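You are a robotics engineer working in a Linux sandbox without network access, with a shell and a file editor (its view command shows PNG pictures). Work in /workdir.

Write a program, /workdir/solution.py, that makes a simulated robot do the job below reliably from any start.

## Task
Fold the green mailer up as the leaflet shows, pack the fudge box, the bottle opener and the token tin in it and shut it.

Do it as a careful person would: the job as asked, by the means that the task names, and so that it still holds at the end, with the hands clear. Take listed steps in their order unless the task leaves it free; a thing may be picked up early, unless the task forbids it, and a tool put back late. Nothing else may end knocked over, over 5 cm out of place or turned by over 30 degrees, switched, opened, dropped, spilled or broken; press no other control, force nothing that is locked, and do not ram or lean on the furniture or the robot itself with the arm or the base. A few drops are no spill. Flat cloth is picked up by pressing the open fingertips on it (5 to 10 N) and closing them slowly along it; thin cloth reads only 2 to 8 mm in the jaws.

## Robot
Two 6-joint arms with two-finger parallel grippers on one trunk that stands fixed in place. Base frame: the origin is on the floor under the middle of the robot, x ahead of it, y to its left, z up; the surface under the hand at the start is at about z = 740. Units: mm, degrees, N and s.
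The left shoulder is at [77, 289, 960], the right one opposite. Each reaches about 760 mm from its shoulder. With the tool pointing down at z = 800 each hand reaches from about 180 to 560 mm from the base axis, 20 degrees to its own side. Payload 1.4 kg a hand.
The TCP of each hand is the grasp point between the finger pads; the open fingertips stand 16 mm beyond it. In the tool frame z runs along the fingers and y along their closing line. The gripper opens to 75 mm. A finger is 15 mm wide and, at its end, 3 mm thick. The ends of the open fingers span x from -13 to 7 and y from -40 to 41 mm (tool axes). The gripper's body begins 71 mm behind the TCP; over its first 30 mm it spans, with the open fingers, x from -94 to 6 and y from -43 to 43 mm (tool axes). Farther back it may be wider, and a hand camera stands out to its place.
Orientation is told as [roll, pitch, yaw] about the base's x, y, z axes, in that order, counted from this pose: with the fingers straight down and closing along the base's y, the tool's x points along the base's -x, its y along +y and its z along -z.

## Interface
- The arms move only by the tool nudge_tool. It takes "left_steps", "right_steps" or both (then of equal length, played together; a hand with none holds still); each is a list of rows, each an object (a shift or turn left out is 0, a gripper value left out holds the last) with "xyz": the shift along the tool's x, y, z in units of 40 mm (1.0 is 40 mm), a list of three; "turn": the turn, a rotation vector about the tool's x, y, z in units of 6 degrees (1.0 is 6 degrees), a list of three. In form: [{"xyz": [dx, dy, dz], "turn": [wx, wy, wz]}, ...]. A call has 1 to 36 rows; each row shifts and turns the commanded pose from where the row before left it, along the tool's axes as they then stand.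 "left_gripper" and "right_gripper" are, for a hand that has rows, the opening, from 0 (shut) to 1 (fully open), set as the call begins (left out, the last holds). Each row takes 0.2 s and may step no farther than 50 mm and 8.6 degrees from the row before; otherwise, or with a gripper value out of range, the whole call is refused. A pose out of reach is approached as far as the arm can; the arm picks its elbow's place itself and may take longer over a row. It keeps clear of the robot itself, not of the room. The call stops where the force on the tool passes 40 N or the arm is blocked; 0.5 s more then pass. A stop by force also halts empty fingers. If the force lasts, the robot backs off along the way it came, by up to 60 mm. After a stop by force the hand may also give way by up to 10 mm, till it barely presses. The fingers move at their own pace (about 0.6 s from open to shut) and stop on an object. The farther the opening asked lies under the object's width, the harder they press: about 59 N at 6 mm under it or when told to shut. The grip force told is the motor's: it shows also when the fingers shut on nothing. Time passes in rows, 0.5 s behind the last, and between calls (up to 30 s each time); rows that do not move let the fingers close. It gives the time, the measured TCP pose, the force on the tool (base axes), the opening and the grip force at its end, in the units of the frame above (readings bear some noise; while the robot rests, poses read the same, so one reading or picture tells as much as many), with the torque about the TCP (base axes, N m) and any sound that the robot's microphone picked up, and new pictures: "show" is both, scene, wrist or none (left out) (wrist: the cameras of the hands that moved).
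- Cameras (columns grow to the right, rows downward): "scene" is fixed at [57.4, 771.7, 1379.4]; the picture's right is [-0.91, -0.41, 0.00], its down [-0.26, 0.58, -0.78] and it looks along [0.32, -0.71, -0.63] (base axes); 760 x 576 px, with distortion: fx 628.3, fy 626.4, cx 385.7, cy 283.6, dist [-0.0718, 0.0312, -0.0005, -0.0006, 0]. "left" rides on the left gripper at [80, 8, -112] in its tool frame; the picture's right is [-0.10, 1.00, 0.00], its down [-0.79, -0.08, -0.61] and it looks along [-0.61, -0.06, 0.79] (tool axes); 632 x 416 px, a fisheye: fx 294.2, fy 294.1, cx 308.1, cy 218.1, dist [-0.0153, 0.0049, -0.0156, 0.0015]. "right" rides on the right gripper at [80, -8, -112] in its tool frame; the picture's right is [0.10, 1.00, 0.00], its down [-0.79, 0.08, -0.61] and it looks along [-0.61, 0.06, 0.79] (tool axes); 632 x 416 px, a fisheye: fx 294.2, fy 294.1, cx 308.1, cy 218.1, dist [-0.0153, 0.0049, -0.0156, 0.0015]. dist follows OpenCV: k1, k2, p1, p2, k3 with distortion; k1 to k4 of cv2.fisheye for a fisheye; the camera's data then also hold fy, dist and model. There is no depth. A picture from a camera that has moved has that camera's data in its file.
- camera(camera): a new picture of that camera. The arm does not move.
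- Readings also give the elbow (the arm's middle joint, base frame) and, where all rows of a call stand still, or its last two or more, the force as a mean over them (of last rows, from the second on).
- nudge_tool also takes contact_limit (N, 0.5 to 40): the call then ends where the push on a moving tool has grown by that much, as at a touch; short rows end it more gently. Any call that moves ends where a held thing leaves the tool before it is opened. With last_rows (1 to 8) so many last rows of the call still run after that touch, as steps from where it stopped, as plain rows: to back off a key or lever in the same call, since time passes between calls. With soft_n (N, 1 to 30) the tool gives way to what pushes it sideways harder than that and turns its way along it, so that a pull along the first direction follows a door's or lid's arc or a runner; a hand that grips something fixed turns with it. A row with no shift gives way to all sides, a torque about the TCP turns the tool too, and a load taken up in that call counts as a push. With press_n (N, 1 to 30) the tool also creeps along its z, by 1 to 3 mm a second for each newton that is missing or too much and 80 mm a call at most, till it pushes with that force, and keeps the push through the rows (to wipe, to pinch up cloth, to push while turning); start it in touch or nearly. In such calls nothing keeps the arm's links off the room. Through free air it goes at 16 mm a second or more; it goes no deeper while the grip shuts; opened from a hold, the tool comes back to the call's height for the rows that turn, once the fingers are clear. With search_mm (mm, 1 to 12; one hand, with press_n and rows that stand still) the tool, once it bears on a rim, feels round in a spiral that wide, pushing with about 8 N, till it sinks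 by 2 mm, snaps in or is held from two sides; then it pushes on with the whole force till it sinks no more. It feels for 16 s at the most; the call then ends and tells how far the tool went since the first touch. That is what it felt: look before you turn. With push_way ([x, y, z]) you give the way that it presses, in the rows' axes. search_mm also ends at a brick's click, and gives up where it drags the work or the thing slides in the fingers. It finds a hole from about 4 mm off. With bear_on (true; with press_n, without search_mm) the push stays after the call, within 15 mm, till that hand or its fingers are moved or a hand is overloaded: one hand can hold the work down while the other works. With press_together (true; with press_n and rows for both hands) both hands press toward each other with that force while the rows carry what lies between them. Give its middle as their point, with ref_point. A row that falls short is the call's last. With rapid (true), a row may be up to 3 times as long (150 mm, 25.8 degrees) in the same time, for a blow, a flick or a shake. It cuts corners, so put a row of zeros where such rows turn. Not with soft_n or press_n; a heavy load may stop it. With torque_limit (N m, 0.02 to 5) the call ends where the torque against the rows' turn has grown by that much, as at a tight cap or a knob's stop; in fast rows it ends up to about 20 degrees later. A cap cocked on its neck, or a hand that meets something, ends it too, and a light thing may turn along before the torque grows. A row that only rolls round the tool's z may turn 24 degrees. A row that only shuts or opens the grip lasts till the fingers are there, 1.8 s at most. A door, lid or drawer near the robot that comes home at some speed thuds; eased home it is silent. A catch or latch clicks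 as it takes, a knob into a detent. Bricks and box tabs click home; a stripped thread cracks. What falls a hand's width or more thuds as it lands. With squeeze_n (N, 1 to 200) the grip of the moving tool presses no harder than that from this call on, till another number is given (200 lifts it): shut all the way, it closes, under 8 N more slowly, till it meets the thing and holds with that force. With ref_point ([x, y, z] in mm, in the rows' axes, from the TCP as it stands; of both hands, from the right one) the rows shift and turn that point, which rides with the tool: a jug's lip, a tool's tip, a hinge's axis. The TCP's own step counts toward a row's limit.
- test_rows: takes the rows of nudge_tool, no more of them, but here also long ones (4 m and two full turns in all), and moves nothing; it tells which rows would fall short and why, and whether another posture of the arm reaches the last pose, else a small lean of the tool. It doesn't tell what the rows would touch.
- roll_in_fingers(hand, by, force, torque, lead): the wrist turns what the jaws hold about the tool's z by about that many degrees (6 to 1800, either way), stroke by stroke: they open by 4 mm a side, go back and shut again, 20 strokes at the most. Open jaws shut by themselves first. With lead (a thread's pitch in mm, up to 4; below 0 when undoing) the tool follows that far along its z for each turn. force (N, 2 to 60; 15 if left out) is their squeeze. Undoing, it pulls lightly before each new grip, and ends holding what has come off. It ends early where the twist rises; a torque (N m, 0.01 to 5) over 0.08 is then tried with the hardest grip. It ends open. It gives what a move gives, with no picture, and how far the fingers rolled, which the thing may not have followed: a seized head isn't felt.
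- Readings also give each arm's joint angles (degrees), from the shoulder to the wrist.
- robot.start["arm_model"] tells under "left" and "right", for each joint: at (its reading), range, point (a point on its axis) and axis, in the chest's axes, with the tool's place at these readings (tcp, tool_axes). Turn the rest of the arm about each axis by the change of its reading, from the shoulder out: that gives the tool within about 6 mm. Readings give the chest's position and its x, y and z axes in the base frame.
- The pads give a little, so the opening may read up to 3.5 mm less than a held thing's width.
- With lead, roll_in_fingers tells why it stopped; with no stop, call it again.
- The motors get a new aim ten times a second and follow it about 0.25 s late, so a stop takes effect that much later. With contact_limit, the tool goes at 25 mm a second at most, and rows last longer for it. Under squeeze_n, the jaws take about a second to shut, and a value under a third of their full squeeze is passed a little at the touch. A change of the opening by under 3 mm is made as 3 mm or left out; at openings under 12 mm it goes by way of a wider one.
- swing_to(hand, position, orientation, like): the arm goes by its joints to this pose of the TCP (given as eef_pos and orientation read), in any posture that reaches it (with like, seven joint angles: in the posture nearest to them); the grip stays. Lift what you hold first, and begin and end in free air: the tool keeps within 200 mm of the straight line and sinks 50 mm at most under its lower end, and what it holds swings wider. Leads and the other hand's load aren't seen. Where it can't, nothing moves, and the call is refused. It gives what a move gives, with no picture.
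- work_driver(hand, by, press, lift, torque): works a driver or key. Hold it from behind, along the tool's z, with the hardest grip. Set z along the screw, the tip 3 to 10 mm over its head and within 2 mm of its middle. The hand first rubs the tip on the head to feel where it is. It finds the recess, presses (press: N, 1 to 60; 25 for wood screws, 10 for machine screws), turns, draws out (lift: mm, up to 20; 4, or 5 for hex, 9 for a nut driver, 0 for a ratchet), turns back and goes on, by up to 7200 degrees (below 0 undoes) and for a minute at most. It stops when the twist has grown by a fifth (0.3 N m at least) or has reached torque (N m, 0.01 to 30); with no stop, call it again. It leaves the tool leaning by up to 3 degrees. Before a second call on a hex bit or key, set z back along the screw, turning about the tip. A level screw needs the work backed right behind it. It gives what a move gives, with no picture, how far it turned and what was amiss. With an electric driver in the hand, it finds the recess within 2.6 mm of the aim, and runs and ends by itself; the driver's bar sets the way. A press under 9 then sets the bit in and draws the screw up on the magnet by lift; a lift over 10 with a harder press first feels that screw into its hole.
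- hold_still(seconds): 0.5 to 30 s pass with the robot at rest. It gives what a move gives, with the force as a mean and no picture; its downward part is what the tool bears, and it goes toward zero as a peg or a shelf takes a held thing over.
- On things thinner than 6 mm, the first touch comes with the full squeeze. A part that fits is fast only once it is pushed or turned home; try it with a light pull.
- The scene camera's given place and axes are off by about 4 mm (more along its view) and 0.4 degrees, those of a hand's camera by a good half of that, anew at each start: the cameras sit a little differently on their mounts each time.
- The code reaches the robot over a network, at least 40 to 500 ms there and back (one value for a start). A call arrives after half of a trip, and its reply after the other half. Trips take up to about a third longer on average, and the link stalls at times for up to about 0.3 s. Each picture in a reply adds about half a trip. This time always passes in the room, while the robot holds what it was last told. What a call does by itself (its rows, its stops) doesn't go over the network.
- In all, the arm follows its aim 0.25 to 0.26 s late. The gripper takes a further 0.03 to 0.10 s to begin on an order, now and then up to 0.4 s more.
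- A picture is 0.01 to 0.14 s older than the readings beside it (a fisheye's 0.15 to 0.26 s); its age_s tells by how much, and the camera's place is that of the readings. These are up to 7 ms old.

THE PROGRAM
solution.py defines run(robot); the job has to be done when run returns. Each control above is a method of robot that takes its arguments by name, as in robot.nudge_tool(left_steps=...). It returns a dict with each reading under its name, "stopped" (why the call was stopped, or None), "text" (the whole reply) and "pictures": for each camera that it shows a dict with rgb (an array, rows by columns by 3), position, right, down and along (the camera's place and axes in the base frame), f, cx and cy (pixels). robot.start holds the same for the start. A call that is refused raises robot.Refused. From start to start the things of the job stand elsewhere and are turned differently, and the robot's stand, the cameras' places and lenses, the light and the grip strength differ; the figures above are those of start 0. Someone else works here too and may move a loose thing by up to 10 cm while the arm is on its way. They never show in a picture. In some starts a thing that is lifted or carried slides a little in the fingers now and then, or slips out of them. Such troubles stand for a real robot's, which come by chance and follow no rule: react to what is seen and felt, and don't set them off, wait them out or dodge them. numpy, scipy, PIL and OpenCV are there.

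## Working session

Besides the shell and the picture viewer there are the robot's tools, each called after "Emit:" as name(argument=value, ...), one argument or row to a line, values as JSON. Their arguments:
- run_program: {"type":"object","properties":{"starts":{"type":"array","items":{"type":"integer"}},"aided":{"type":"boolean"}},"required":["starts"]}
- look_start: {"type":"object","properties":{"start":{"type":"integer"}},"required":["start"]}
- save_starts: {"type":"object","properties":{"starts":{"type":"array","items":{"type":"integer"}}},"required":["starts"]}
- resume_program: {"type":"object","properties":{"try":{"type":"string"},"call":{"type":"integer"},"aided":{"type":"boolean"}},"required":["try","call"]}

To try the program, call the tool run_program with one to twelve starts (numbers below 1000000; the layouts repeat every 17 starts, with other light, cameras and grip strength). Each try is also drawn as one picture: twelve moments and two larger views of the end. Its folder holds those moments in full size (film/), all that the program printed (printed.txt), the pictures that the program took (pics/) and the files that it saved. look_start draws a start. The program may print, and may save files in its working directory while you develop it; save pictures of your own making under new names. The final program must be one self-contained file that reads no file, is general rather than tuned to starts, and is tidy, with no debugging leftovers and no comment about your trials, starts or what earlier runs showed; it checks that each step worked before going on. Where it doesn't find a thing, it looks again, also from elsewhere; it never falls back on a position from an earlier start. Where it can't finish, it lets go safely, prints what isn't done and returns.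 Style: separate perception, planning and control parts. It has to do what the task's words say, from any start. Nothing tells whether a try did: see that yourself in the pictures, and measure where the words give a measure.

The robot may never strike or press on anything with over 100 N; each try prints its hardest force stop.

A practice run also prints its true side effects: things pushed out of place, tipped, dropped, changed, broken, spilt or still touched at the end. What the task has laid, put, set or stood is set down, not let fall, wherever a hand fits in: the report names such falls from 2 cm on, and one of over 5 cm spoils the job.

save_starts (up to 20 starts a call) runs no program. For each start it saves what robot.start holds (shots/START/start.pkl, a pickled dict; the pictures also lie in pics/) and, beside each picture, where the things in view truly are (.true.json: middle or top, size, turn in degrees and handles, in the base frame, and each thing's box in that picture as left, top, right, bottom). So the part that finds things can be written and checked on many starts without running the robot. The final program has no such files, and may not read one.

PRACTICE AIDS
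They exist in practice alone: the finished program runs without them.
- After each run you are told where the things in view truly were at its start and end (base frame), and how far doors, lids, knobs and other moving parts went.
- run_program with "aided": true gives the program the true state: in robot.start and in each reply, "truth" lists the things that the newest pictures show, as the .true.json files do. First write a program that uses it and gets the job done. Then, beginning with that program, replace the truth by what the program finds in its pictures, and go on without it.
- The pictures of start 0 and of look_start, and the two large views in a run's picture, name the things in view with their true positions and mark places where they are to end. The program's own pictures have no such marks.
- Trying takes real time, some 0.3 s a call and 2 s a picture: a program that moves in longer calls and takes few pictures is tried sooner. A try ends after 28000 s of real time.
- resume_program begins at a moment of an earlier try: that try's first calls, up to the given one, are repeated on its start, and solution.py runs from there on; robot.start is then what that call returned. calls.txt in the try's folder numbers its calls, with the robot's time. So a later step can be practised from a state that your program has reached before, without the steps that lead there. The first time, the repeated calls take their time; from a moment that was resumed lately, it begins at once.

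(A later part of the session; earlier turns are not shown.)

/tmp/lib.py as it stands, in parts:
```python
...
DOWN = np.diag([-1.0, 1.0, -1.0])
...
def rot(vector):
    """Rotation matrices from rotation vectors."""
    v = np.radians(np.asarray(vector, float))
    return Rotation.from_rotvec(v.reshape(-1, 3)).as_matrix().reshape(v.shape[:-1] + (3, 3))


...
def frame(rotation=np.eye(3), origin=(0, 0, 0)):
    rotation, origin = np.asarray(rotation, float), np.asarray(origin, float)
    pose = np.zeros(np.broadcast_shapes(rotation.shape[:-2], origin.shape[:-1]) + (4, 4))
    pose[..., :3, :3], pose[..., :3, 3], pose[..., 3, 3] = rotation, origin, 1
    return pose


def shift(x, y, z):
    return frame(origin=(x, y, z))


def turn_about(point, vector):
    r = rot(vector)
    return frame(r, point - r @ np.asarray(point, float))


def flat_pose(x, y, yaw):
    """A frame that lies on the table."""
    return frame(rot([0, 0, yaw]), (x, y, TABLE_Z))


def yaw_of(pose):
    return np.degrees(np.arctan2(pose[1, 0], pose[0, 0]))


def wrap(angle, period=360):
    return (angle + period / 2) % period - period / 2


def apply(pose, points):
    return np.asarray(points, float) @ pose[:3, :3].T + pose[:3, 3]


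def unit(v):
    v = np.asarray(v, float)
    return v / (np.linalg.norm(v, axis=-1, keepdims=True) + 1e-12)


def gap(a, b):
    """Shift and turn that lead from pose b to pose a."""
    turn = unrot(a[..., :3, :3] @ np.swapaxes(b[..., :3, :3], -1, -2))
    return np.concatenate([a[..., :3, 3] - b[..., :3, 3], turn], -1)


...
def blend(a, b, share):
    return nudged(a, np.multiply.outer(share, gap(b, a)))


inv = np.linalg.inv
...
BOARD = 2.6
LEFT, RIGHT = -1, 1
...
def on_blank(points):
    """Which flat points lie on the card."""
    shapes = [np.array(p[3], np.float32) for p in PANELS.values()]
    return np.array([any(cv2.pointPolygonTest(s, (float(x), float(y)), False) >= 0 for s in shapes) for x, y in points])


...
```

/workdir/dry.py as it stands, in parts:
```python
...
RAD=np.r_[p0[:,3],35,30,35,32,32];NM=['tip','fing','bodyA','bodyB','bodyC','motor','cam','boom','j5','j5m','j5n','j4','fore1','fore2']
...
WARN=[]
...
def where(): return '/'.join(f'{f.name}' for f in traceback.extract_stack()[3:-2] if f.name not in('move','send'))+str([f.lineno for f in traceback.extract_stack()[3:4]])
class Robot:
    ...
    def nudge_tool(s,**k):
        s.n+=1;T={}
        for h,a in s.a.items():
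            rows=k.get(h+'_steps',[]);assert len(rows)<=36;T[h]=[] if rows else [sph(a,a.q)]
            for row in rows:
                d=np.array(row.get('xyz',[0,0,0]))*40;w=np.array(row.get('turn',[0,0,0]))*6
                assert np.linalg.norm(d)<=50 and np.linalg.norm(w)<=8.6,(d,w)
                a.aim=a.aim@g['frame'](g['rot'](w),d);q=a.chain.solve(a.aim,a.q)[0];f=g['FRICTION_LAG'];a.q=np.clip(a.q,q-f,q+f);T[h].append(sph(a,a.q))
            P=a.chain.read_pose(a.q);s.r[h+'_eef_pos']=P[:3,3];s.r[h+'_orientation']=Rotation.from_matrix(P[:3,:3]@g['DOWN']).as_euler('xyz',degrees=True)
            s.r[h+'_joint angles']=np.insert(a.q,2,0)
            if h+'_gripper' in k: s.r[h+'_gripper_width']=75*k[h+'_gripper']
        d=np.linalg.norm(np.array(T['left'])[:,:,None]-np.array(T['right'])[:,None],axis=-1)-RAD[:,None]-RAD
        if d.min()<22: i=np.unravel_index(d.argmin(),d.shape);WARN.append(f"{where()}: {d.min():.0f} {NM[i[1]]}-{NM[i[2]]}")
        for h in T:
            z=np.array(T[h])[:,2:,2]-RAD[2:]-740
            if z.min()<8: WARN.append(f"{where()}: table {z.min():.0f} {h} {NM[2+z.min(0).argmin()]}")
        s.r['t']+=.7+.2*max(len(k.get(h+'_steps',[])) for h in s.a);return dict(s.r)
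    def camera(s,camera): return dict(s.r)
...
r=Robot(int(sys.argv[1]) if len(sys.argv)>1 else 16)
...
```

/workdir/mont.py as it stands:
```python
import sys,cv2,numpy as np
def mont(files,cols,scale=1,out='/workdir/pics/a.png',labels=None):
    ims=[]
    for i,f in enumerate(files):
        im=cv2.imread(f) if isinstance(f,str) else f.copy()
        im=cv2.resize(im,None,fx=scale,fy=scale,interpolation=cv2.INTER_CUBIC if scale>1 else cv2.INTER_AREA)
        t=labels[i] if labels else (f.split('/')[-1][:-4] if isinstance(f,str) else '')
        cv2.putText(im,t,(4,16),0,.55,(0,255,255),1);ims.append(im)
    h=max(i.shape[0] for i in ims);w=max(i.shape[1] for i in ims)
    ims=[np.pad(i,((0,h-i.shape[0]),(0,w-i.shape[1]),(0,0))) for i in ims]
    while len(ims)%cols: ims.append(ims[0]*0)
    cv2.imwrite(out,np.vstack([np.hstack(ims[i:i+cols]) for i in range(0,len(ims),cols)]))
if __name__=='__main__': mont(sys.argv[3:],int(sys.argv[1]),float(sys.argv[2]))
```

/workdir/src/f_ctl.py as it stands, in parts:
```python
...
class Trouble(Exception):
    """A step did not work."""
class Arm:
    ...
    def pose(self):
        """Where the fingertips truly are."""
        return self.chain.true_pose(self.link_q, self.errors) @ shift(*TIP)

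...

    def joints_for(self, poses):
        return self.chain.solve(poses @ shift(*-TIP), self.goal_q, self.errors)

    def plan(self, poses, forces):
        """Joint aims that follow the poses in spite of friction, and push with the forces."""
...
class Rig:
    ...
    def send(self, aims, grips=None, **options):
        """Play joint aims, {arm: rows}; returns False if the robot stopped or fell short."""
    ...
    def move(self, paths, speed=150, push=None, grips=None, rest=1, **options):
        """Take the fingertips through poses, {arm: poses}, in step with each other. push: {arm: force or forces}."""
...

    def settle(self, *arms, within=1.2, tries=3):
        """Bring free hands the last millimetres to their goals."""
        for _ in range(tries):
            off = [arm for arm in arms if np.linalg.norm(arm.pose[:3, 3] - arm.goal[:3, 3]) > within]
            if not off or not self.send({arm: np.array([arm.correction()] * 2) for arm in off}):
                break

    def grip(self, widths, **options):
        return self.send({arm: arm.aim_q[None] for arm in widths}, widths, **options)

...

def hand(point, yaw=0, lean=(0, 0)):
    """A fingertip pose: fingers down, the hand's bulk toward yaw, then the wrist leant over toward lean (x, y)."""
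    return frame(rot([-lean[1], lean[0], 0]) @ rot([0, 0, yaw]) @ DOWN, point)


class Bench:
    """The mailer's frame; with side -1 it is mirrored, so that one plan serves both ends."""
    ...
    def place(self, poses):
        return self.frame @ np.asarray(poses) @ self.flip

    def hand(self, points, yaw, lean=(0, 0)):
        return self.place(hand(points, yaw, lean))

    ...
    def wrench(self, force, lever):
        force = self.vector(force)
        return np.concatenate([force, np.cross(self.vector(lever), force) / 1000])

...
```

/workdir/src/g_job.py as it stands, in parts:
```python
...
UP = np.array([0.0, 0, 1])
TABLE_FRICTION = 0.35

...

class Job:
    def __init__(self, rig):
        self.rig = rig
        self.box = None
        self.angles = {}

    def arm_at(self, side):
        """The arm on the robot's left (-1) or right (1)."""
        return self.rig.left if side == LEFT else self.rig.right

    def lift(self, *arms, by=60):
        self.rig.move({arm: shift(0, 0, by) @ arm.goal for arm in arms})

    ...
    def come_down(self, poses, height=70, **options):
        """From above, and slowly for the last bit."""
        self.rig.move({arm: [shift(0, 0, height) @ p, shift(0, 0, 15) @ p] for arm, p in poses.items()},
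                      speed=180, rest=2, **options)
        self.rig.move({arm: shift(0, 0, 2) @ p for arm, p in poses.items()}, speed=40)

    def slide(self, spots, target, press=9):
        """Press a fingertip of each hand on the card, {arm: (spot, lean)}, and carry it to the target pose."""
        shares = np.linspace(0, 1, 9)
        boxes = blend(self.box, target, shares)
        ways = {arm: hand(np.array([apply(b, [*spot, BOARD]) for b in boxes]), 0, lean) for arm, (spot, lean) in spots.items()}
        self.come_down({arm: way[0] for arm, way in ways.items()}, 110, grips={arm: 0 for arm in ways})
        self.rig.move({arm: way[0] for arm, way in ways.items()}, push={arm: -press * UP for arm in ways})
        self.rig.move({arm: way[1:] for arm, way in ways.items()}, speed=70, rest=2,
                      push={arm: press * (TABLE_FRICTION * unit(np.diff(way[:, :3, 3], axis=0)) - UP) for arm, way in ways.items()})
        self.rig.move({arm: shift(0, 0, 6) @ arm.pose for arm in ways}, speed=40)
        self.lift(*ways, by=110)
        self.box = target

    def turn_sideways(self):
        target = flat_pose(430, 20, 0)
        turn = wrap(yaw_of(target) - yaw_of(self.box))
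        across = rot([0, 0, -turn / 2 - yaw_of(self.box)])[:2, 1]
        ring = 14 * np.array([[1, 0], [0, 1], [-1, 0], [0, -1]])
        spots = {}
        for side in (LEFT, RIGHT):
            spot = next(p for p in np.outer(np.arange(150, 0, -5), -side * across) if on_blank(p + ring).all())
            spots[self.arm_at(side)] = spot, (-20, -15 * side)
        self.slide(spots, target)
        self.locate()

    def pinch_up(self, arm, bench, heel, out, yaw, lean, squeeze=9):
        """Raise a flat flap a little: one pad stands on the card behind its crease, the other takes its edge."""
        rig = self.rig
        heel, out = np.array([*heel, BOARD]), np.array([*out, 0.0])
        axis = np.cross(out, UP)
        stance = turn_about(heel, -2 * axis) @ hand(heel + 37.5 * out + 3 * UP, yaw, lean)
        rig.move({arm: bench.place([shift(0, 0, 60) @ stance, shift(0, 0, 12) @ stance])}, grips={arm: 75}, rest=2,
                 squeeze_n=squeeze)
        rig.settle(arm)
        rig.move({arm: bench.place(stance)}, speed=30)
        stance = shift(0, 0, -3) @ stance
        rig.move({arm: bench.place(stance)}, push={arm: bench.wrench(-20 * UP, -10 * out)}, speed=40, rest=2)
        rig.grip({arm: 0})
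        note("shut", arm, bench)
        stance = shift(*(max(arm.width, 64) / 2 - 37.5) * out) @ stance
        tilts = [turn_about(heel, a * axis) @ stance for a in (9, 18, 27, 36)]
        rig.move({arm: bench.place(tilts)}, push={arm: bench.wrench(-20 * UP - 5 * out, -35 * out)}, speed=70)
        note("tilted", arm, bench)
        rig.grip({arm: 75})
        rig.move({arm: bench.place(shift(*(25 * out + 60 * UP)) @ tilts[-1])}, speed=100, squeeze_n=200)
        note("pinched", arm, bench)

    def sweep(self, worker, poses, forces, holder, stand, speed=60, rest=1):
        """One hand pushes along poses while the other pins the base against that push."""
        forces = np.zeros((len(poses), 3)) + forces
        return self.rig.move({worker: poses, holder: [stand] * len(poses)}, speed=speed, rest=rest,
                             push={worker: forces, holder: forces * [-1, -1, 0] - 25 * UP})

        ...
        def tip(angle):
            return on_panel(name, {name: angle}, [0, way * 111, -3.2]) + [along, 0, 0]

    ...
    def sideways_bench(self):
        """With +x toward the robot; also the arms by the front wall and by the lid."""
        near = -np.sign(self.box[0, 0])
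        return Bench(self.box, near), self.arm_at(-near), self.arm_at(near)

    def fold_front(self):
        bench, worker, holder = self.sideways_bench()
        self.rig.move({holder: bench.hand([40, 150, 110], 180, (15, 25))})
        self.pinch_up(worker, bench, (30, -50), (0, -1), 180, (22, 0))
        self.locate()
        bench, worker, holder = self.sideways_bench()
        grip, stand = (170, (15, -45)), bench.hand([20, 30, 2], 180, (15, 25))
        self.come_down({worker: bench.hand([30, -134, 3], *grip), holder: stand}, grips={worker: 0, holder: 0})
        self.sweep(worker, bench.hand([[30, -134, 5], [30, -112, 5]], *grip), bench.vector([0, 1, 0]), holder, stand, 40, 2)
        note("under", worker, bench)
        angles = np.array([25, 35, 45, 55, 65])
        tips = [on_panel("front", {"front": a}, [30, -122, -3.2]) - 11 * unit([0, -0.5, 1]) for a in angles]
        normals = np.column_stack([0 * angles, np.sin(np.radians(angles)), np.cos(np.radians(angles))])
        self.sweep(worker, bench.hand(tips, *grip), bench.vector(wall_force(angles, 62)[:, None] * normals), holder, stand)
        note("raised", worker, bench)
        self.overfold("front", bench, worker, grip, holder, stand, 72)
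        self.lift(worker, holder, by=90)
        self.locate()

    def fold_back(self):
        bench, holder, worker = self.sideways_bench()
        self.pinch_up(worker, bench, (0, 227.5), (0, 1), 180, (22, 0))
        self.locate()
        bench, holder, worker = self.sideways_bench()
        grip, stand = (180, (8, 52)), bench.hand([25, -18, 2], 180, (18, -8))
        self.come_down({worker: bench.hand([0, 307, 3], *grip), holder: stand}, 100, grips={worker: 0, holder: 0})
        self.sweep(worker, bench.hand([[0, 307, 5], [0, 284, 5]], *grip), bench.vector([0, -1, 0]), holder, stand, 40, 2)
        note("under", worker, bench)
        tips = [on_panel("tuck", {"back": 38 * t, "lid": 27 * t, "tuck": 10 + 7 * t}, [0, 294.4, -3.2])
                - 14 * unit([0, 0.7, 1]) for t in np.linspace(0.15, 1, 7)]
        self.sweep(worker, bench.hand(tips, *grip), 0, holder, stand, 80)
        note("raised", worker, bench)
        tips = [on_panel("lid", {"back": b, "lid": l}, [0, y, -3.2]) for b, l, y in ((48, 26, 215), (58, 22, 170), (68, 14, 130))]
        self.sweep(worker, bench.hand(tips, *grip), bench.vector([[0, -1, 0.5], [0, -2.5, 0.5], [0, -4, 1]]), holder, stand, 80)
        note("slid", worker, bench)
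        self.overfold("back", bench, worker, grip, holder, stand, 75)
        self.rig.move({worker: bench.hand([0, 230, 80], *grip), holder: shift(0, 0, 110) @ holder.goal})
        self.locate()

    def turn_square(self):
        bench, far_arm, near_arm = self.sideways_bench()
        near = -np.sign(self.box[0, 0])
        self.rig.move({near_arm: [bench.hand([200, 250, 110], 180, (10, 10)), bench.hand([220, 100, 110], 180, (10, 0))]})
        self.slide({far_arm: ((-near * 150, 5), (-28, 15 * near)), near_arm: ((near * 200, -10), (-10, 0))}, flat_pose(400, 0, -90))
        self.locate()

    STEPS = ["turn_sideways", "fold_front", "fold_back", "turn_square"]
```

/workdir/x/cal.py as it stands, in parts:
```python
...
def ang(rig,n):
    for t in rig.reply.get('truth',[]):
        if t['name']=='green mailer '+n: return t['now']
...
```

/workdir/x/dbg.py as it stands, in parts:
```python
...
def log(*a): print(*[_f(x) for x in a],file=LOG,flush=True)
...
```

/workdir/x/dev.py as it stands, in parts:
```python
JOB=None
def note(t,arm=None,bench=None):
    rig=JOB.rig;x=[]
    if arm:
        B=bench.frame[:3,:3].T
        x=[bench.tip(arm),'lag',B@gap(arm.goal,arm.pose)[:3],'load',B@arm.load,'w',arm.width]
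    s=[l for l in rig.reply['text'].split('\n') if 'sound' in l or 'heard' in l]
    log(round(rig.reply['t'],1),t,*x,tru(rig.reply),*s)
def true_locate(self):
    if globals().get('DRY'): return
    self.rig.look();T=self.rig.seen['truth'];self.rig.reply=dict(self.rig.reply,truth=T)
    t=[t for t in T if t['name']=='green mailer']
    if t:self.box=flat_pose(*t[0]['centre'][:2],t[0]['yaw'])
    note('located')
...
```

View /workdir/pics/a.png

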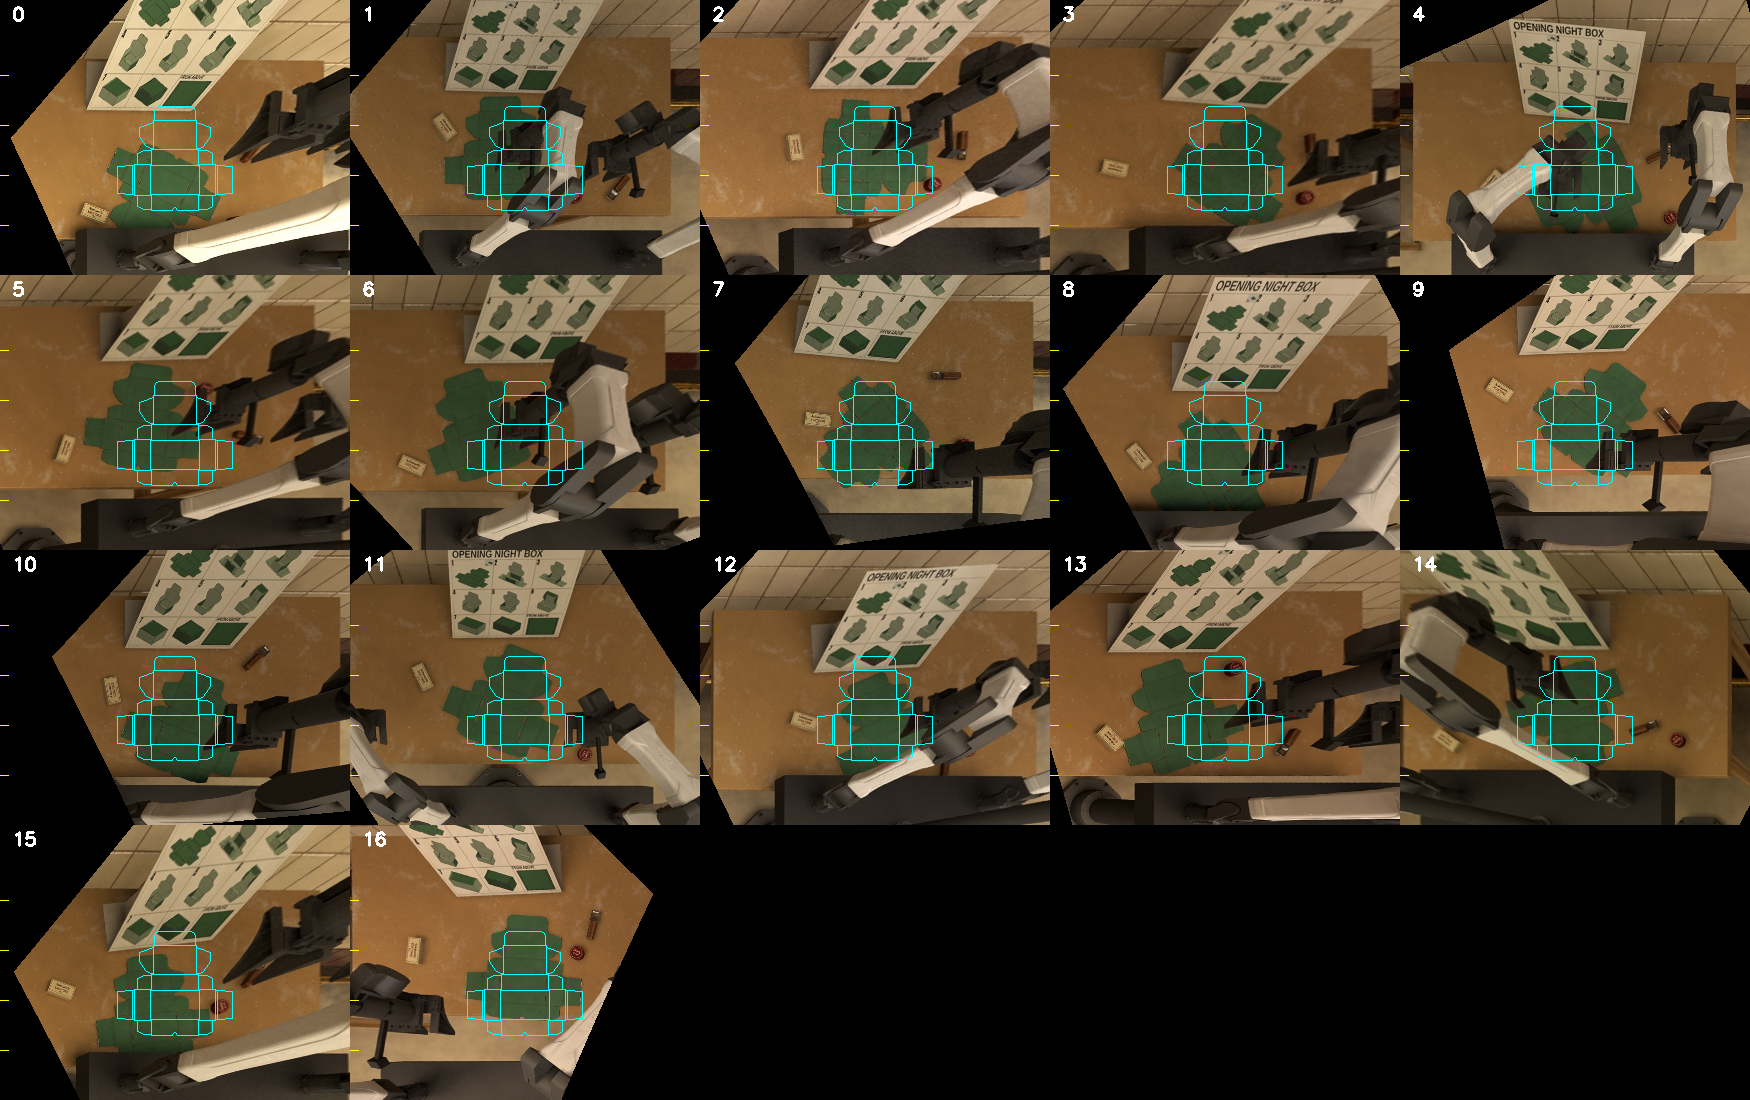

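```bash
cd /workdir
python3 - <<'E'
s=open('/workdir/dry.py').read()
s=s.replace("        s.r['t']+=.7","""            c=np.array(T[h])[...,:3];d=np.linalg.norm(np.maximum(0,np.maximum(c-[163,440,855],[-200,-440,815]-c)),axis=-1)-RAD
            if d.min()<22: WARN.append(f"{where()}: stand {d.min():.0f} {h} {NM[d.min(0).argmin()]}")
        s.r['t']+=.7""")
open('/workdir/dry.py','w').write(s)
E
./mk cal turn_sideways turn_square
python3 - <<'E'
s=open('/workdir/src/f_ctl.py').read()
s=s.replace('''    def settle(self''','''    def press(self, forces):
        """Lean on what the fingertips touch, building the forces up gently."""
        shares = np.array([0.08, 0.16, 0.3, 0.6, 1, 1])
        return self.send({arm: arm.plan(np.array([arm.goal] * len(shares)), np.outer(shares, force))
                          for arm, force in forces.items()})

    def settle(self''')
s=s.replace('''def hand(point, yaw=0, lean=(0, 0)):
    """A fingertip pose: fingers down, the hand's bulk toward yaw, then the wrist leant over toward lean (x, y)."""
    return frame(rot([-lean[1], lean[0], 0]) @ rot([0, 0, yaw]) @ DOWN, point)''','''def hand(point, yaw=0, lean=(0, 0)):
    """A fingertip pose: fingers down, the hand's bulk toward yaw, then the wrist leant over toward lean (x, y)."""
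    return frame(rot(np.asarray(lean, float) @ [[0, 1, 0], [-1, 0, 0]]) @ rot([0, 0, yaw]) @ DOWN, point)''')
s=s.replace('''    def joints_for(self''','''    def easy_lean(self, points, more=0):
        """The lean toward the shoulder that brings points on the table well within reach."""
        home = self.chain.points[0, :2] - np.asarray(points)[..., :2]
        return unit(home) * (more + np.maximum(0, np.linalg.norm(home, axis=-1, keepdims=True) - 440) * 0.23)

    def joints_for(self''')
open('/workdir/src/f_ctl.py','w').write(s)
s=open('/workdir/src/g_job.py').read()
a=s.index('    def slide(');b=s.index('    def pinch_up(')
s=s[:a]+'''    def slide(self, spots, target, press=9):
        """Press a fingertip of each hand on the card, {arm: (spot, yaw)}, and carry it to the target pose."""
        boxes = blend(self.box, target, np.linspace(0, 1, 9))
        ways = {}
        for arm, (spot, yaw) in spots.items():
            track = np.array([apply(b, [*spot, BOARD]) for b in boxes])
            ways[arm] = hand(track, yaw, arm.easy_lean(track, 8))
        self.come_down({arm: way[0] for arm, way in ways.items()}, 110, grips={arm: 0 for arm in ways})
        self.rig.press({arm: -press * UP for arm in ways})
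        self.rig.move({arm: way[1:] for arm, way in ways.items()}, speed=70, rest=2,
                      push={arm: press * (TABLE_FRICTION * unit(np.diff(way[:, :3, 3], axis=0)) - UP) for arm, way in ways.items()})
        self.rig.move({arm: shift(0, 0, 6) @ arm.pose for arm in ways}, speed=40)
        self.lift(*ways, by=110)
        self.box = target

    def turn_sideways(self):
        self.edge = 325
        target = flat_pose(430, 20, 0)
        turn = wrap(yaw_of(target) - yaw_of(self.box))
        across = rot([0, 0, -turn / 2 - yaw_of(self.box)])[:2, 1]
        ring = 14 * np.array([[1, 0], [0, 1], [-1, 0], [0, -1]])
        spots = {}
        for side in (LEFT, RIGHT):
            spot = next(p for p in np.outer(np.arange(150, 0, -5), -side * across) if on_blank(p + ring).all()
                        and min(apply(b, [*p, 0])[0] for b in (self.box, target)) > self.edge + 30)
            spots[self.arm_at(side)] = spot, 30 * side
        self.slide(spots, target)
        self.locate()

'''+s[b:]
s=s.replace('''        stance = shift(0, 0, -3) @ stance
        rig.move({arm: bench.place(stance)}, push={arm: bench.wrench(-20 * UP, -10 * out)}, speed=40, rest=2)
''','''        stance = shift(0, 0, -3) @ stance
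        rig.move({arm: bench.place(stance)}, speed=30, rest=0)
        rig.press({arm: bench.wrench(-20 * UP, -10 * out)})
''')
s=s.replace('''grips={worker: 0, holder: 0})
''','''grips={worker: 0, holder: 0})
        self.rig.press({holder: -25 * UP})
''')
s=s.replace("self.slide({far_arm: ((-near * 150, 5), (-28, 15 * near)), near_arm: ((near * 200, -10), (-10, 0))}, flat_pose(400, 0, -90))",
"self.slide({far_arm: ((-near * 150, 5), 0), near_arm: ((near * 200, -10), 60 * near)}, flat_pose(400, 0, -90))")
open('/workdir/src/g_job.py','w').write(s)
E
./mk cal turn_sideways turn_square;  grep TROUBLE /tmp/dry/log.txt
```

```text
resume 005_start16 call 35
dry ok 43 calls 105 s ['slide[616]: stand 2 left cam', 'slide[618]: stand 1 left cam', 'slide/lift[619]: stand 5 left cam', 'overfold/sweep[674]: 12 tip-fing', 'slide/come_down[614]: stand -3 left cam', 'slide/come_down[614]: stand -16 left cam', 'slide[615]: stand -18 left cam', 'slide[616]: stand -23 left cam']

resume 005_start16 call 35
dry ok 47 calls 114 s ['overfold/sweep[690]: 12 tip-fing', 'slide/come_down[627]: stand -4 left cam', 'slide/come_down[627]: stand -16 left cam', 'slide/press[628]: stand -16 left cam', 'slide[629]: stand -17 left cam']
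```

```bash
cd /workdir && sed -i 's/near_arm: ((near \* 200, -10), 60 \* near)/near_arm: ((near * 75, -5), 0)/; s/bench.hand(\[200, 250, 110\], 180, (10, 10)), bench.hand(\[220, 100, 110\], 180, (10, 0))/bench.hand([30, 260, 260], 180, (0, 20)), bench.hand([75, -5, 260], 180, (15, 10))/' src/g_job.py && ./mk cal turn_sideways turn_square;  grep TROUBLE /tmp/dry/log.txt
```

```text
resume 005_start16 call 35
dry ok 47 calls 114 s ['overfold/sweep[690]: 12 tip-fing', '[521]: -21 bodyB-j4', 'slide/come_down[627]: -10 bodyB-j4', 'slide/come_down[627]: 7 j5m-j4', 'slide/press[628]: 7 j5m-j4', 'slide[629]: 18 j5m-j4']
```

```bash
cd /workdir && python3 - <<'E'
s=open('/workdir/src/g_job.py').read()
s=s.replace("ways[arm] = hand(track, yaw, arm.easy_lean(track, 8))","ways[arm] = hand(track, yaw, arm.easy_lean(track) + [0, 12 if arm is self.rig.left else -20])")
s=s.replace("self.rig.move({near_arm: [bench.hand([30, 260, 260], 180, (0, 20)), bench.hand([75, -5, 260], 180, (15, 10))]})",
"""self.rig.move({near_arm: [bench.hand([30, 260, 260], 180, (0, 20)), bench.hand([75, -5, 240], 180, (15, 10))],
                       far_arm: [bench.hand([0, -130, 120], 180, (15, -25)), bench.hand([-120, -100, 120], 180, (25, -25))]})""")
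open('/workdir/src/g_job.py','w').write(s)
E
./mk cal turn_sideways turn_square;  grep TROUBLE /tmp/dry/log.txt
```

```text
resume 005_start16 call 35
dry ok 47 calls 114 s ['overfold/sweep[690]: 12 tip-fing']
```

Emit:
resume_program(
  try="005_start16",
  call=35,
  aided=true,
)

```text
start 16: the program ran to its end; ended at 117 s after 16 calls; force stops 0; side effects: invite box is still touched; invite box front is still touched; picture: runs/019_start16/film.png
truly, at the start (base frame, mm): green mailer middle [448.0, 8.0, 741.0], turned -94.0 degrees; fudge box middle [599.0, 433.0, 748.0], turned 173.0 degrees; green mailer inside top [452.0, 7.0, 743.0], turned -94.0 degrees; bottle opener middle [699.0, -274.0, 748.0], turned -14.0 degrees; token tin middle [587.0, -212.0, 748.0], turned 62.0 degrees; green mailer left front ear middle [367.0, 134.0, 741.0], turned to -0.0 degrees (shut 90.0, open 0.0); green mailer front wall middle [358.0, 13.0, 741.0], turned to -0.0 degrees (shut 90.0, open 0.0); green mailer left outer wall middle [456.0, 137.0, 741.0], turned to -0.0 degrees (shut 90.0, open 0.0); green mailer left wall top middle [459.0, 172.0, 741.0], turned to 0.0 degrees (shut 90.0, open 0.0); green mailer right front ear middle [351.0, -108.0, 741.0], turned to -0.0 degrees (shut 90.0, open 0.0); green mailer left inner wall middle [461.0, 206.0, 741.0], turned to 0.0 degrees (shut 90.0, open 0.0); green mailer left back ear middle [545.0, 123.0, 741.0], turned to 0.0 degrees (shut 90.0, open 0.0); green mailer right outer wall middle [440.0, -122.0, 741.0], turned to -0.0 degrees (shut 90.0, open 0.0); green mailer back wall middle [538.0, 2.0, 741.0], turned to -0.0 degrees (shut 90.0, open 0.0); green mailer right wall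 top middle [437.0, -157.0, 741.0], turned to 0.0 degrees (shut 90.0, open 0.0); green mailer right inner wall middle [435.0, -191.0, 741.0], turned to 0.0 degrees (shut 90.0, open 0.0)
truly, at the end (base frame, mm): green mailer middle [413.0, 22.0, 742.0], turned -39.0 degrees; fudge box middle [599.0, 433.0, 748.0], turned 173.0 degrees; green mailer inside top [415.0, 25.0, 743.0], turned -39.0 degrees; bottle opener middle [699.0, -274.0, 748.0], turned -14.0 degrees; token tin middle [587.0, -212.0, 748.0], turned 62.0 degrees; green mailer front wall middle [356.0, -48.0, 741.0], turned to 0.3 degrees (shut 90.0, open 0.0); green mailer left front ear middle [263.0, 29.0, 741.0], turned to 0.2 degrees (shut 90.0, open 0.0); green mailer left outer wall middle [312.0, 104.0, 741.0], turned to 0.1 degrees (shut 90.0, open 0.0); green mailer lid middle [526.0, 161.0, 742.0], turned to -0.0 degrees (shut 90.0, open 0.0); green mailer left lid wing middle [441.0, 231.0, 742.0], turned to 0.0 degrees (shut 90.0, open 0.0); green mailer back wall middle [470.0, 92.0, 742.0], turned to -0.2 degrees (shut 90.0, open 0.0); green mailer left wall top middle [285.0, 126.0, 741.0], turned to 0.0 degrees (shut 90.0, open 0.0); green mailer right front ear middle [451.0, -124.0, 742.0], turned to 0.0 degrees (shut 90.0, open 0.0); green mailer left back ear middle [375.0, 167.0, 742.0], turned to 0.2 degrees (shut 90.0, open 0.0); green mailer tuck flap middle [580.0, 227.0, 742.0], turned to 0.0 degrees (shut 90.0, open 0.0); green mailer left inner wall middle [258.0, 147.0, 742.0], turned to 0.0 degrees (shut 90.0, open 0.0)
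truly, parts that move: green mailer left front ear turns from 90 (shut) to 0 (open) degrees: -0 at the start, -0 to 0.2 on the way, 0.2 at the end; green mailer front wall turns from 90 (shut) to 0 (open) degrees: -0 at the start, -0.1 to 0.4 on the way, 0.3 at the end; green mailer left outer wall turns from 90 (shut) to 0 (open) degrees: -0 at the start, -0.1 to 0.1 on the way, 0.1 at the end; green mailer left wall top turns from 90 (shut) to 0 (open) degrees: 0 at the start, 0 to 0 on the way, 0 at the end; green mailer right front ear turns from 90 (shut) to 0 (open) degrees: -0 at the start, -0 to -0 on the way, 0 at the end; green mailer left inner wall turns from 90 (shut) to 0 (open) degrees: 0 at the start, 0 to 0 on the way, 0 at the end; green mailer left back ear turns from 90 (shut) to 0 (open) degrees: 0 at the start, 0 to 0.2 on the way, 0.2 at the end; green mailer right outer wall turns from 90 (shut) to 0 (open) degrees: -0 at the start, -0 to 0.1 on the way, 0 at the end
trouble the right hand cannot reach [339. -22. 760.]
```

```bash
cd /workdir && cat $(./last)/log.txt | cut -c1-250
```

```text
== turn_sideways 81.3
96.8 located M=[413.0, 21.0, 742.0, -39.0, 0]
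== fold_front 96.8
117.2 shut [31.5, -87.5, 3.3] lag [-1.5, -0.0, -2.0] load [-0.0, -0.6, -21.1] w 70.0 M=[413.0, 22.0, 742.0, -39.0, 0] front=0.3
TROUBLE the right hand cannot reach [339. -22. 760.]
```

```bash
cd /workdir && python3 - <<'E'
s=open('/workdir/src/g_job.py').read()
a=s.index('    def turn_sideways(');b=s.index('    def pinch_up(')
s=s[:a]+'''    def turn_sideways(self):
        self.edge = 325
        target = flat_pose(425, 0, 0)
        for _ in range(5):
            off = gap(target, self.box)
            if np.linalg.norm(off[:2]) < 15 and abs(off[5]) < 5:
                return
            stage = blend(self.box, target, min(1, 65 / abs(off[5])))
            left, right = drag_spots(self.box, stage, self.edge)
            log(left, right)
            self.slide({self.rig.left: (left, -30), self.rig.right: (right, 30)}, stage)
            self.locate()

'''+s[b:]
s=s.replace('''class Job:''','''def drag_spots(box, target, edge):
    """A spot on the flat card for each hand: far apart, on the table and in reach all the way."""
    grid = np.mgrid[-210:211:15, -105:271:15].reshape(2, -1).T
    ring = 14 * np.array([[1, 0], [0, 1], [-1, 0], [0, -1]])
    spots = np.array([p for p in grid if on_blank(p + ring).all()])
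    tracks = np.array([apply(b, np.column_stack([spots, 0 * spots[:, 0]]))[:, :2] for b in blend(box, target, np.linspace(0, 1, 5))])
    on_base = (np.abs(spots) < [110, 70]).all(1)
    worth = []
    for side in (1, -1):
        far = np.linalg.norm(tracks - [60, 300 * side], axis=-1).max(0)
        worth.append(-2 * np.maximum(0, far - 500) - 60 * on_base - 1000 * (tracks[..., 0].min(0) < max(edge + 30, 305)))
    apart = np.minimum((tracks[:, :, None, 1] - tracks[:, None, :, 1]).min(0), 300)
    left, right = np.unravel_index((apart + worth[0][:, None] + worth[1] - 0.01 * np.abs(spots).sum(1)).argmax(), apart.shape)
    return spots[left], spots[right]


class Job:''')
open('/workdir/src/g_job.py','w').write(s)
E
./mk cal turn_sideways turn_square;  grep -E 'TROUBLE|^\[' /tmp/dry/log.txt
```

```text
resume 005_start16 call 35
dry ok 53 calls 125 s ['overfold/sweep[705]: 11 tip-fing']

[-135.0, 90.0] [135.0, -60.0]
[-60.0, 240.0] [0.0, -75.0]
```

Emit:
resume_program(
  try="005_start16",
  call=35,
  aided=true,
)

```text
start 16: the program ran to its end; ended at 276 s after 87 calls; force stops 0; side effects: none; picture: runs/020_start16/film.png
truly, at the start (base frame, mm): green mailer middle [448.0, 8.0, 741.0], turned -94.0 degrees; fudge box middle [599.0, 433.0, 748.0], turned 173.0 degrees; green mailer inside top [452.0, 7.0, 743.0], turned -94.0 degrees; bottle opener middle [699.0, -274.0, 748.0], turned -14.0 degrees; token tin middle [587.0, -212.0, 748.0], turned 62.0 degrees; green mailer left front ear middle [367.0, 134.0, 741.0], turned to -0.0 degrees (shut 90.0, open 0.0); green mailer front wall middle [358.0, 13.0, 741.0], turned to -0.0 degrees (shut 90.0, open 0.0); green mailer left outer wall middle [456.0, 137.0, 741.0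], turned to -0.0 degrees (shut 90.0, open 0.0); green mailer left wall top middle [459.0, 172.0, 741.0], turned to 0.0 degrees (shut 90.0, open 0.0); green mailer right front ear middle [351.0, -108.0, 741.0], turned to -0.0 degrees (shut 90.0, open 0.0); green mailer left inner wall middle [461.0, 206.0, 741.0], turned to 0.0 degrees (shut 90.0, open 0.0); green mailer left back ear middle [545.0, 123.0, 741.0], turned to 0.0 degrees (shut 90.0, open 0.0); green mailer right outer wall middle [440.0, -122.0, 741.0], turned to -0.0 degrees (shut 90.0, open 0.0); green mailer back wall middle [538.0, 2.0, 741.0], turned to -0.0 degrees (shut 90.0, open 0.0); green mailer right wall top middle [437.0, -157.0, 741.0], turned to 0.0 degrees (shut 90.0, open 0.0); green mailer right inner wall middle [435.0, -191.0, 741.0], turned to 0.0 degrees (shut 90.0, open 0.0)
truly, at the end (base frame, mm): green mailer middle [406.0, 4.0, 742.0], turned -58.0 degrees; fudge box middle [599.0, 433.0, 748.0], turned 173.0 degrees; green mailer inside top [409.0, 6.0, 743.0], turned -58.0 degrees; bottle opener middle [699.0, -274.0, 748.0], turned -14.0 degrees; token tin middle [587.0, -212.0, 748.0], turned 62.0 degrees; green mailer right front ear middle [408.0, -137.0, 769.0], turned to -9.8 degrees (shut 90.0, open 0.0); green mailer left outer wall middle [338.0, 114.0, 742.0], turned to 0.0 degrees (shut 90.0, open 0.0); green mailer left front ear middle [282.0, 70.0, 769.0], turned to -8.7 degrees (shut 90.0, open 0.0); green mailer right wall top middle [492.0, -137.0, 742.0], turned to 0.5 degrees (shut 90.0, open 0.0); green mailer right outer wall middle [474.0, -107.0, 742.0], turned to -0.0 degrees (shut 90.0, open 0.0); green mailer right inner wall middle [510.0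, -166.0, 742.0], turned to 0.0 degrees (shut 90.0, open 0.0); green mailer left back ear middle [418.0, 154.0, 742.0], turned to 0.2 degrees (shut 90.0, open 0.0); green mailer front wall middle [349.0, -32.0, 772.0], turned to 74.3 degrees (shut 90.0, open 0.0); green mailer left wall top middle [320.0, 144.0, 742.0], turned to 0.3 degrees (shut 90.0, open 0.0); green mailer back wall middle [483.0, 51.0, 742.0], turned to -0.0 degrees (shut 90.0, open 0.0); green mailer left inner wall middle [302.0, 173.0, 742.0], turned to -0.0 degrees (shut 90.0, open 0.0)
truly, parts that move: green mailer left front ear turns from 90 (shut) to 0 (open) degrees: -0 at the start, -23.2 to -0 on the way, -8.7 at the end; green mailer front wall turns from 90 (shut) to 0 (open) degrees: -0 at the start, -0 to 144.8 on the way, 74.3 at the end; green mailer left outer wall turns from 90 (shut) to 0 (open) degrees: -0 at the start, -0.4 to -0 on the way, 0 at the end; green mailer left wall top turns from 90 (shut) to 0 (open) degrees: 0 at the start, 0 to 0.5 on the way, 0.3 at the end; green mailer right front ear turns from 90 (shut) to 0 (open) degrees: -0 at the start, -23.2 to 0.3 on the way, -9.8 at the end; green mailer left inner wall turns from 90 (shut) to 0 (open) degrees: 0 at the start, 0 to 0 on the way, -0 at the end; green mailer left back ear turns from 90 (shut) to 0 (open) degrees: 0 at the start, -0.1 to 0.2 on the way, 0.2 at the end; green mailer right outer wall turns from 90 (shut) to 0 (open) degrees: -0 at the start, -0.1 to 0.1 on the way, -0 at the end
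```

```bash
cd /workdir && cat $(./last)/log.txt | cut -c1-250
```

```text
== turn_sideways 81.3
[-135.0, 90.0] [135.0, -60.0]
96.3 located L top=0.5 M=[422.0, 16.0, 742.0, -48.0, 0] R top=0.6 front=0.3
[-60.0, 225.0] [75.0, -75.0]
111.6 located M=[411.0, 16.0, 742.0, -19.0, 0] R top=0.5
[-60.0, 225.0] [0.0, -75.0]
123.6 located M=[415.0, 2.0, 742.0, -9.0, 0] R top=0.4 tuck flap=0.3
[-60.0, 225.0] [0.0, -75.0]
134.8 located M=[418.0, -1.0, 742.0, -7.0, 0] R lid wing=0.3 tuck flap=0.3
[-60.0, 240.0] [0.0, -75.0]
146.2 located M=[418.0, -1.0, 742.0, -5.0, 0] R lid wing=0.3
== fold_front 146.2
165.8 shut [32.2, -90.2, 3.5] lag [-2.2, 2.6, -2.2] load [-1.4, 0.5, -22.8] w 71.0 L outer=-0.3 L top=0.4 M=[418.0, -3.0, 741.0, -5.0, 0] R front ear=0.3
170.3 tilted [38.2, -73.7, 14.2] lag [-8.2, -5.9, 8.2] load [0.6, 1.6, -13.7] w 33.3 L outer=-0.3 L top=0.4 M=[416.0, -2.0, 741.0, -6.0, 0] R front ear=0.3 front=11.2
173.9 pinched [30.3, -104.2, 80.4] lag [-0.3, -0.3, 2.1] load [0.3, -1.1, -0.4] w 74.2 L outer=-0.4 L top=0.4 M=[415.0, -2.0, 742.0, -6.0, 0] R front ear=0.3 R lid wing=0.3 front=11.2
173.9 located L outer=-0.4 L top=0.4 M=[415.0, -2.0, 742.0, -6.0, 0] R front ear=0.3 R lid wing=0.3 front=11.2
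185.0 under [30.4, -119.1, 5.3] lag [-0.4, 7.1, -0.3] load [-4.7, 11.1, -8.1] w 0.0 L outer=-0.4 L top=0.4 M=[415.0, -2.0, 741.0, -6.0, 0] R front ear=0.3 front=10.3
187.2 raised [30.8, -87.3, 47.8] lag [-0.8, 2.5, -1.1] load [-2.7, 8.6, -1.8] w 0.0 L outer=-0.4 L top=0.4 M=[415.0, -2.0, 741.0, -6.0, 0] R front ear=0.3 front=62.8
189.8 over [41.1, -19.8, 36.1] lag [-11.1, -1.0, 0.7] load [-3.4, 11.4, -11.0] w 0.0 L front ear=-16.3 L outer=-0.4 L top=0.4 M=[415.0, -3.0, 741.0, -6.0, 0] R front ear=-16.3 front=142.7
196.7 held [40.8, -18.3, 34.8] lag [-10.8, -2.5, 2.0] load [-2.9, 9.6, -9.4] w 0.0 L front ear=-23.2 L outer=-0.4 L top=0.4 M=[415.0, -3.0, 741.0, -6.0, 0] R front ear=-23.2 front=144.8
198.5 let go [26.3, -96.3, 59.4] lag [3.7, 1.3, 0.6] load [1.1, -0.5, -0.1] w 0.0 L front ear=-8.7 L outer=-0.4 L top=0.4 M=[415.0, -3.0, 741.0, -6.0, 0] R front ear=-8.7 front=85.0
200.9 located L front ear=-8.7 L outer=-0.4 L top=0.4 M=[415.0, -2.0, 742.0, -6.0, 0] R front ear=-8.7 front=85.0
== fold_back 200.9
216.2 shut [2.9, 264.2, -1.6] lag [-2.9, 0.9, 2.9] load [1.4, 1.2, -18.0] w 72.6 L front ear=-8.7 L outer=-0.4 M=[415.0, -1.0, 742.0, -6.0, 0] R front ear=-8.7 R lid wing=0.3 front=85.0
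219.7 tilted [0.1, 234.6, 8.3] lag [-0.1, 23.1, 14.6] load [3.3, 0.2, -13.4] w 22.8 L front ear=-8.7 L lid wing=0.5 L outer=-0.4 M=[415.0, 0.0, 742.0, -6.0, 0] R front ear=-8.7 R lid wing=0.3 front=84.9
223.4 pinched [-0.6, 282.0, 81.8] lag [0.6, 0.7, 1.1] load [0.3, 0.4, -0.5] w 74.9 L front ear=-8.7 L lid wing=0.5 L outer=-0.4 M=[415.0, 0.0, 742.0, -6.0, 0] R front ear=-8.7 R lid wing=0.3 front=84.9
223.4 located L front ear=-8.7 L lid wing=0.5 L outer=-0.4 L top=0.4 M=[415.0, 0.0, 742.0, -6.0, 0] R front ear=-8.7 R lid wing=0.3 front=84.9
234.8 under [-2.3, 293.2, 2.6] lag [2.3, -9.2, 2.4] load [0.0, -4.9, -2.3] w 0.0 L front ear=-8.7 L outer=-0.4 L top=0.4 M=[415.0, 1.0, 741.0, -6.0, 0] R front ear=-8.7 R lid wing=0.3 front=84.9
238.8 raised [0.1, 163.1, 187.6] lag [-0.2, -1.5, 1.5] load [-0.2, -0.7, 0.2] w 0.0 L front ear=-8.7 L outer=-0.4 L top=0.4 M=[415.0, 1.0, 741.0, -6.0, 0] R front ear=-8.7 front=84.9
241.7 slid [3.0, 78.2, 75.7] lag [-3.0, 10.0, -8.7] load [-0.1, -0.8, 0.6] w 0.0 L front ear=-8.7 L lid wing=0.5 L outer=-0.4 L top=0.4 M=[415.0, 1.0, 741.0, -6.0, 0] R front ear=-8.7 front=84.9
244.6 over [12.2, 14.7, 19.6] lag [-12.2, 6.1, 17.2] load [0.1, -0.8, -1.1] w 0.0 L front ear=-8.7 L outer=-0.4 L top=0.4 M=[416.0, 1.0, 741.0, -6.0, 0] R front ear=-8.7 front=84.9
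251.5 held [12.4, 14.3, 19.2] lag [-12.4, 6.5, 17.7] load [0.1, -0.5, -1.0] w 0.0 L front ear=-8.7 L outer=-0.4 L top=0.3 M=[416.0, 2.0, 741.0, -6.0, 0] R front ear=-8.7 front=84.9
253.5 let go [-0.4, 96.8, 56.9] lag [0.4, -1.8, 3.1] load [2.2, 1.0, 0.3] w 0.0 L front ear=-8.7 L lid wing=0.5 L outer=-0.4 L top=0.3 M=[416.0, 2.0, 741.0, -6.0, 0] R front ear=-8.7 R lid wing=0.3 front=84.9
256.0 located L front ear=-8.7 L lid wing=0.5 L outer=-0.4 L top=0.3 M=[416.0, 2.0, 742.0, -6.0, 0] R front ear=-8.7 R lid wing=0.3 front=84.9
== turn_square 256.0
275.5 located L front ear=-8.7 L top=0.3 M=[406.0, 4.0, 742.0, -58.0, 0] R front ear=-9.8 R top=0.5 front=74.3
== end 275.5
```

```bash
cd /workdir && python3 - <<'E'
s=open('/workdir/src/g_job.py').read()
a=s.index('    def pinch_up(');b=s.index('    def sweep(')
s=s[:a]+'''    def pinch_up(self, arm, bench, edge, out, yaw, lean, squeeze=9):
        """Raise a flat flap a little: one pad takes its edge, the other stands on the card behind its crease."""
        rig = self.rig
        edge, out = np.array([*edge, 0.0]), np.array([*out, 0.0])
        axis = np.cross(out, UP)
        level = hand(edge - 37.5 * out + 2 * UP, yaw, lean)
        toe_down = turn_about(edge, -7 * axis) @ level
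        rig.move({arm: bench.place([shift(*(9 * out + z * UP)) @ toe_down for z in (60, 12)])}, grips={arm: 75}, rest=2)
        rig.move({arm: bench.place(shift(*(9 * out)) @ toe_down)}, speed=30)
        rig.move({arm: bench.place(shift(*(-5 * out)) @ toe_down)}, push={arm: bench.wrench(-3 * UP - 1.5 * out, 37 * out)}, speed=25)
        note("toe", arm, bench)
        moved = np.clip((bench.tip(arm) - toe_down[:3, 3]) @ out, -12, 0) * out
        heel = edge + moved - 75 * out + BOARD * UP
        stance = shift(*moved) @ turn_about(edge, -2 * axis) @ level
        rig.move({arm: bench.place(stance)}, push={arm: bench.wrench(-3 * UP - 1.5 * out, 20 * out)}, speed=30, rest=0)
        rig.press({arm: bench.wrench(-20 * UP, -10 * out)}, 0.2)
        rig.grip({arm: 0}, squeeze_n=squeeze)
        note("shut", arm, bench)
        stance = shift(*(max(arm.width, 64) / 2 - 37.5) * out) @ stance
        tilts = [turn_about(heel, a * axis) @ stance for a in (9, 18, 27, 36)]
        rig.move({arm: bench.place(tilts)}, push={arm: bench.wrench(-20 * UP - 5 * out, -35 * out)}, speed=90)
        note("tilted", arm, bench)
        rig.grip({arm: 75}, squeeze_n=200)
        rig.move({arm: bench.place(shift(*(25 * out + 60 * UP)) @ tilts[-1])}, speed=100)
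        note("pinched", arm, bench)

'''+s[b:]
s=s.replace("bench, (30, -50), (0, -1), 180","bench, (30, -121.8), (0, -1), 180").replace("bench, (0, 227.5), (0, 1), 180","bench, (0, 294.4), (0, 1), 180")
s=s.replace('''(0, 1), 180, (22, 0))
        self.locate()
''','''(0, 1), 180, (22, 0))
        self.locate()
        need("tuck flap", 5)
''')
a=s.index('    def turn_square(');b=s.index('    STEPS')
s=s[:a]+'''    def turn_square(self):
        bench, other, arm = self.sideways_bench()
        hold = bench.hand([45, -63, 42], 180, (6, -5))
        self.rig.move({arm: [bench.hand([30, 250, 260], 180, (0, 20)), bench.hand([45, -63, 250], 180, (20, 0))],
                       other: [bench.hand([0, -200, 130], 180, (15, -25)), bench.hand([0, -330, 150], 180, (10, -10))]}, speed=200)
        self.rig.move({arm: [shift(0, 0, 40) @ hold, hold]}, grips={arm: 45}, speed=120, rest=2)
        self.rig.grip({arm: 0})
        note("gripped", arm, bench)
        target = flat_pose(400, 0, -90)
        self.rig.move({arm: blend(self.box, target, np.linspace(0, 1, 7)) @ inv(self.box) @ hold}, speed=120, rest=2)
        self.rig.grip({arm: 40})
        self.lift(arm)
        self.box = target
        self.locate()

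'''+s[b:]
s=s.replace("TABLE_FRICTION = 0.35","TABLE_FRICTION = 0.55")
s=s.replace("""        self.rig.move({arm: shift(0, 0, 6) @ arm.pose for arm in ways}, speed=40)""","""        for arm in ways: note("slid", arm, Bench(np.eye(4)))
        self.rig.move({arm: shift(0, 0, 6) @ arm.pose for arm in ways}, speed=40)""")
open('/workdir/src/g_job.py','w').write(s)
s=open('/workdir/src/f_ctl.py').read()
s=s.replace('def press(self, forces):','def press(self, forces, first=0.08):').replace("shares = np.array([0.08, 0.16, 0.3, 0.6, 1, 1])","shares = np.minimum(1, first * 1.9 ** np.arange(2 - np.log(first) // np.log(1.9) - 1 + 1))")
s=s.replace("shares = np.minimum(1, first * 1.9 ** np.arange(2 - np.log(first) // np.log(1.9) - 1 + 1))","shares = [s for s in (0.08, 0.16, 0.3, 0.6, 1, 1) if s >= first]")
open('/workdir/src/f_ctl.py','w').write(s)
s=open('/workdir/x/dev.py').read()
s=s.replace("def true_locate","""def need(n,a):
    if not globals().get('DRY') and (ang(JOB.rig,n) or 0)<a: raise Trouble(n+' too low')
def true_locate""")
open('/workdir/x/dev.py','w').write(s)
E
./mk 20 fold_back turn_square;  grep -E 'TROUBLE|^\[' /tmp/dry/log.txt
```

```text
resume 020_start16 call 92 t 200.9 200.9 fold_back.pkl
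dry ok 24 calls 59 s ['overfold/sweep[709]: 9 tip-fing']
```

```bash
cd /workdir && ls runs/003_start16/pics runs/004_start16/pics runs/002_start1/pics| grep png | tr '\n' ' '; python3 - <<'E'
import cv2
from mont import mont
a=cv2.imread('start0/pics/000_left.png');import glob
b=cv2.imread('shots/15/pics/000_scene.png');c=cv2.imread('shots/9/pics/000_scene.png');d=cv2.imread('shots/15/pics/000_right.png')
mont([cv2.imread('shots/0/pics/000_left.png'),d,b,c],2,1)
E
```

```text
000_left.png 000_right.png 000_scene.png 002_left.png 002_scene.png 016_left.png 017_left.png 018_left.png 020_left.png 021_right.png 021_scene.png 022_right.png 022_scene.png 023_left.png 023_scene.png 024_right.png 025_left.png 025_scene.png 026_right.png 000_left.png 000_right.png 000_scene.png 004_left.png 006_left.png 008_left.png 009_left.png 011_left.png 012_left.png 014_left.png 015_left.png 017_left.png 018_left.png 020_left.png 021_left.png 023_left.png 024_left.png 026_left.png 027_left.png 029_left.png 030_left.png 032_left.png 033_left.png 035_left.png 036_left.png 038_left.png 039_left.png 042_right.png 044_right.png 045_right.png 047_right.png 048_right.png 050_right.png 051_right.png 052_right.png 054_right.png 055_right.png 056_right.png 058_right.png 059_right.png 060_right.png 062_right.png 063_right.png 064_right.png 066_right.png 067_right.png 068_right.png 070_right.png 071_right.png 072_right.png 074_right.png 000_left.png 000_right.png 000_scene.png 
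```

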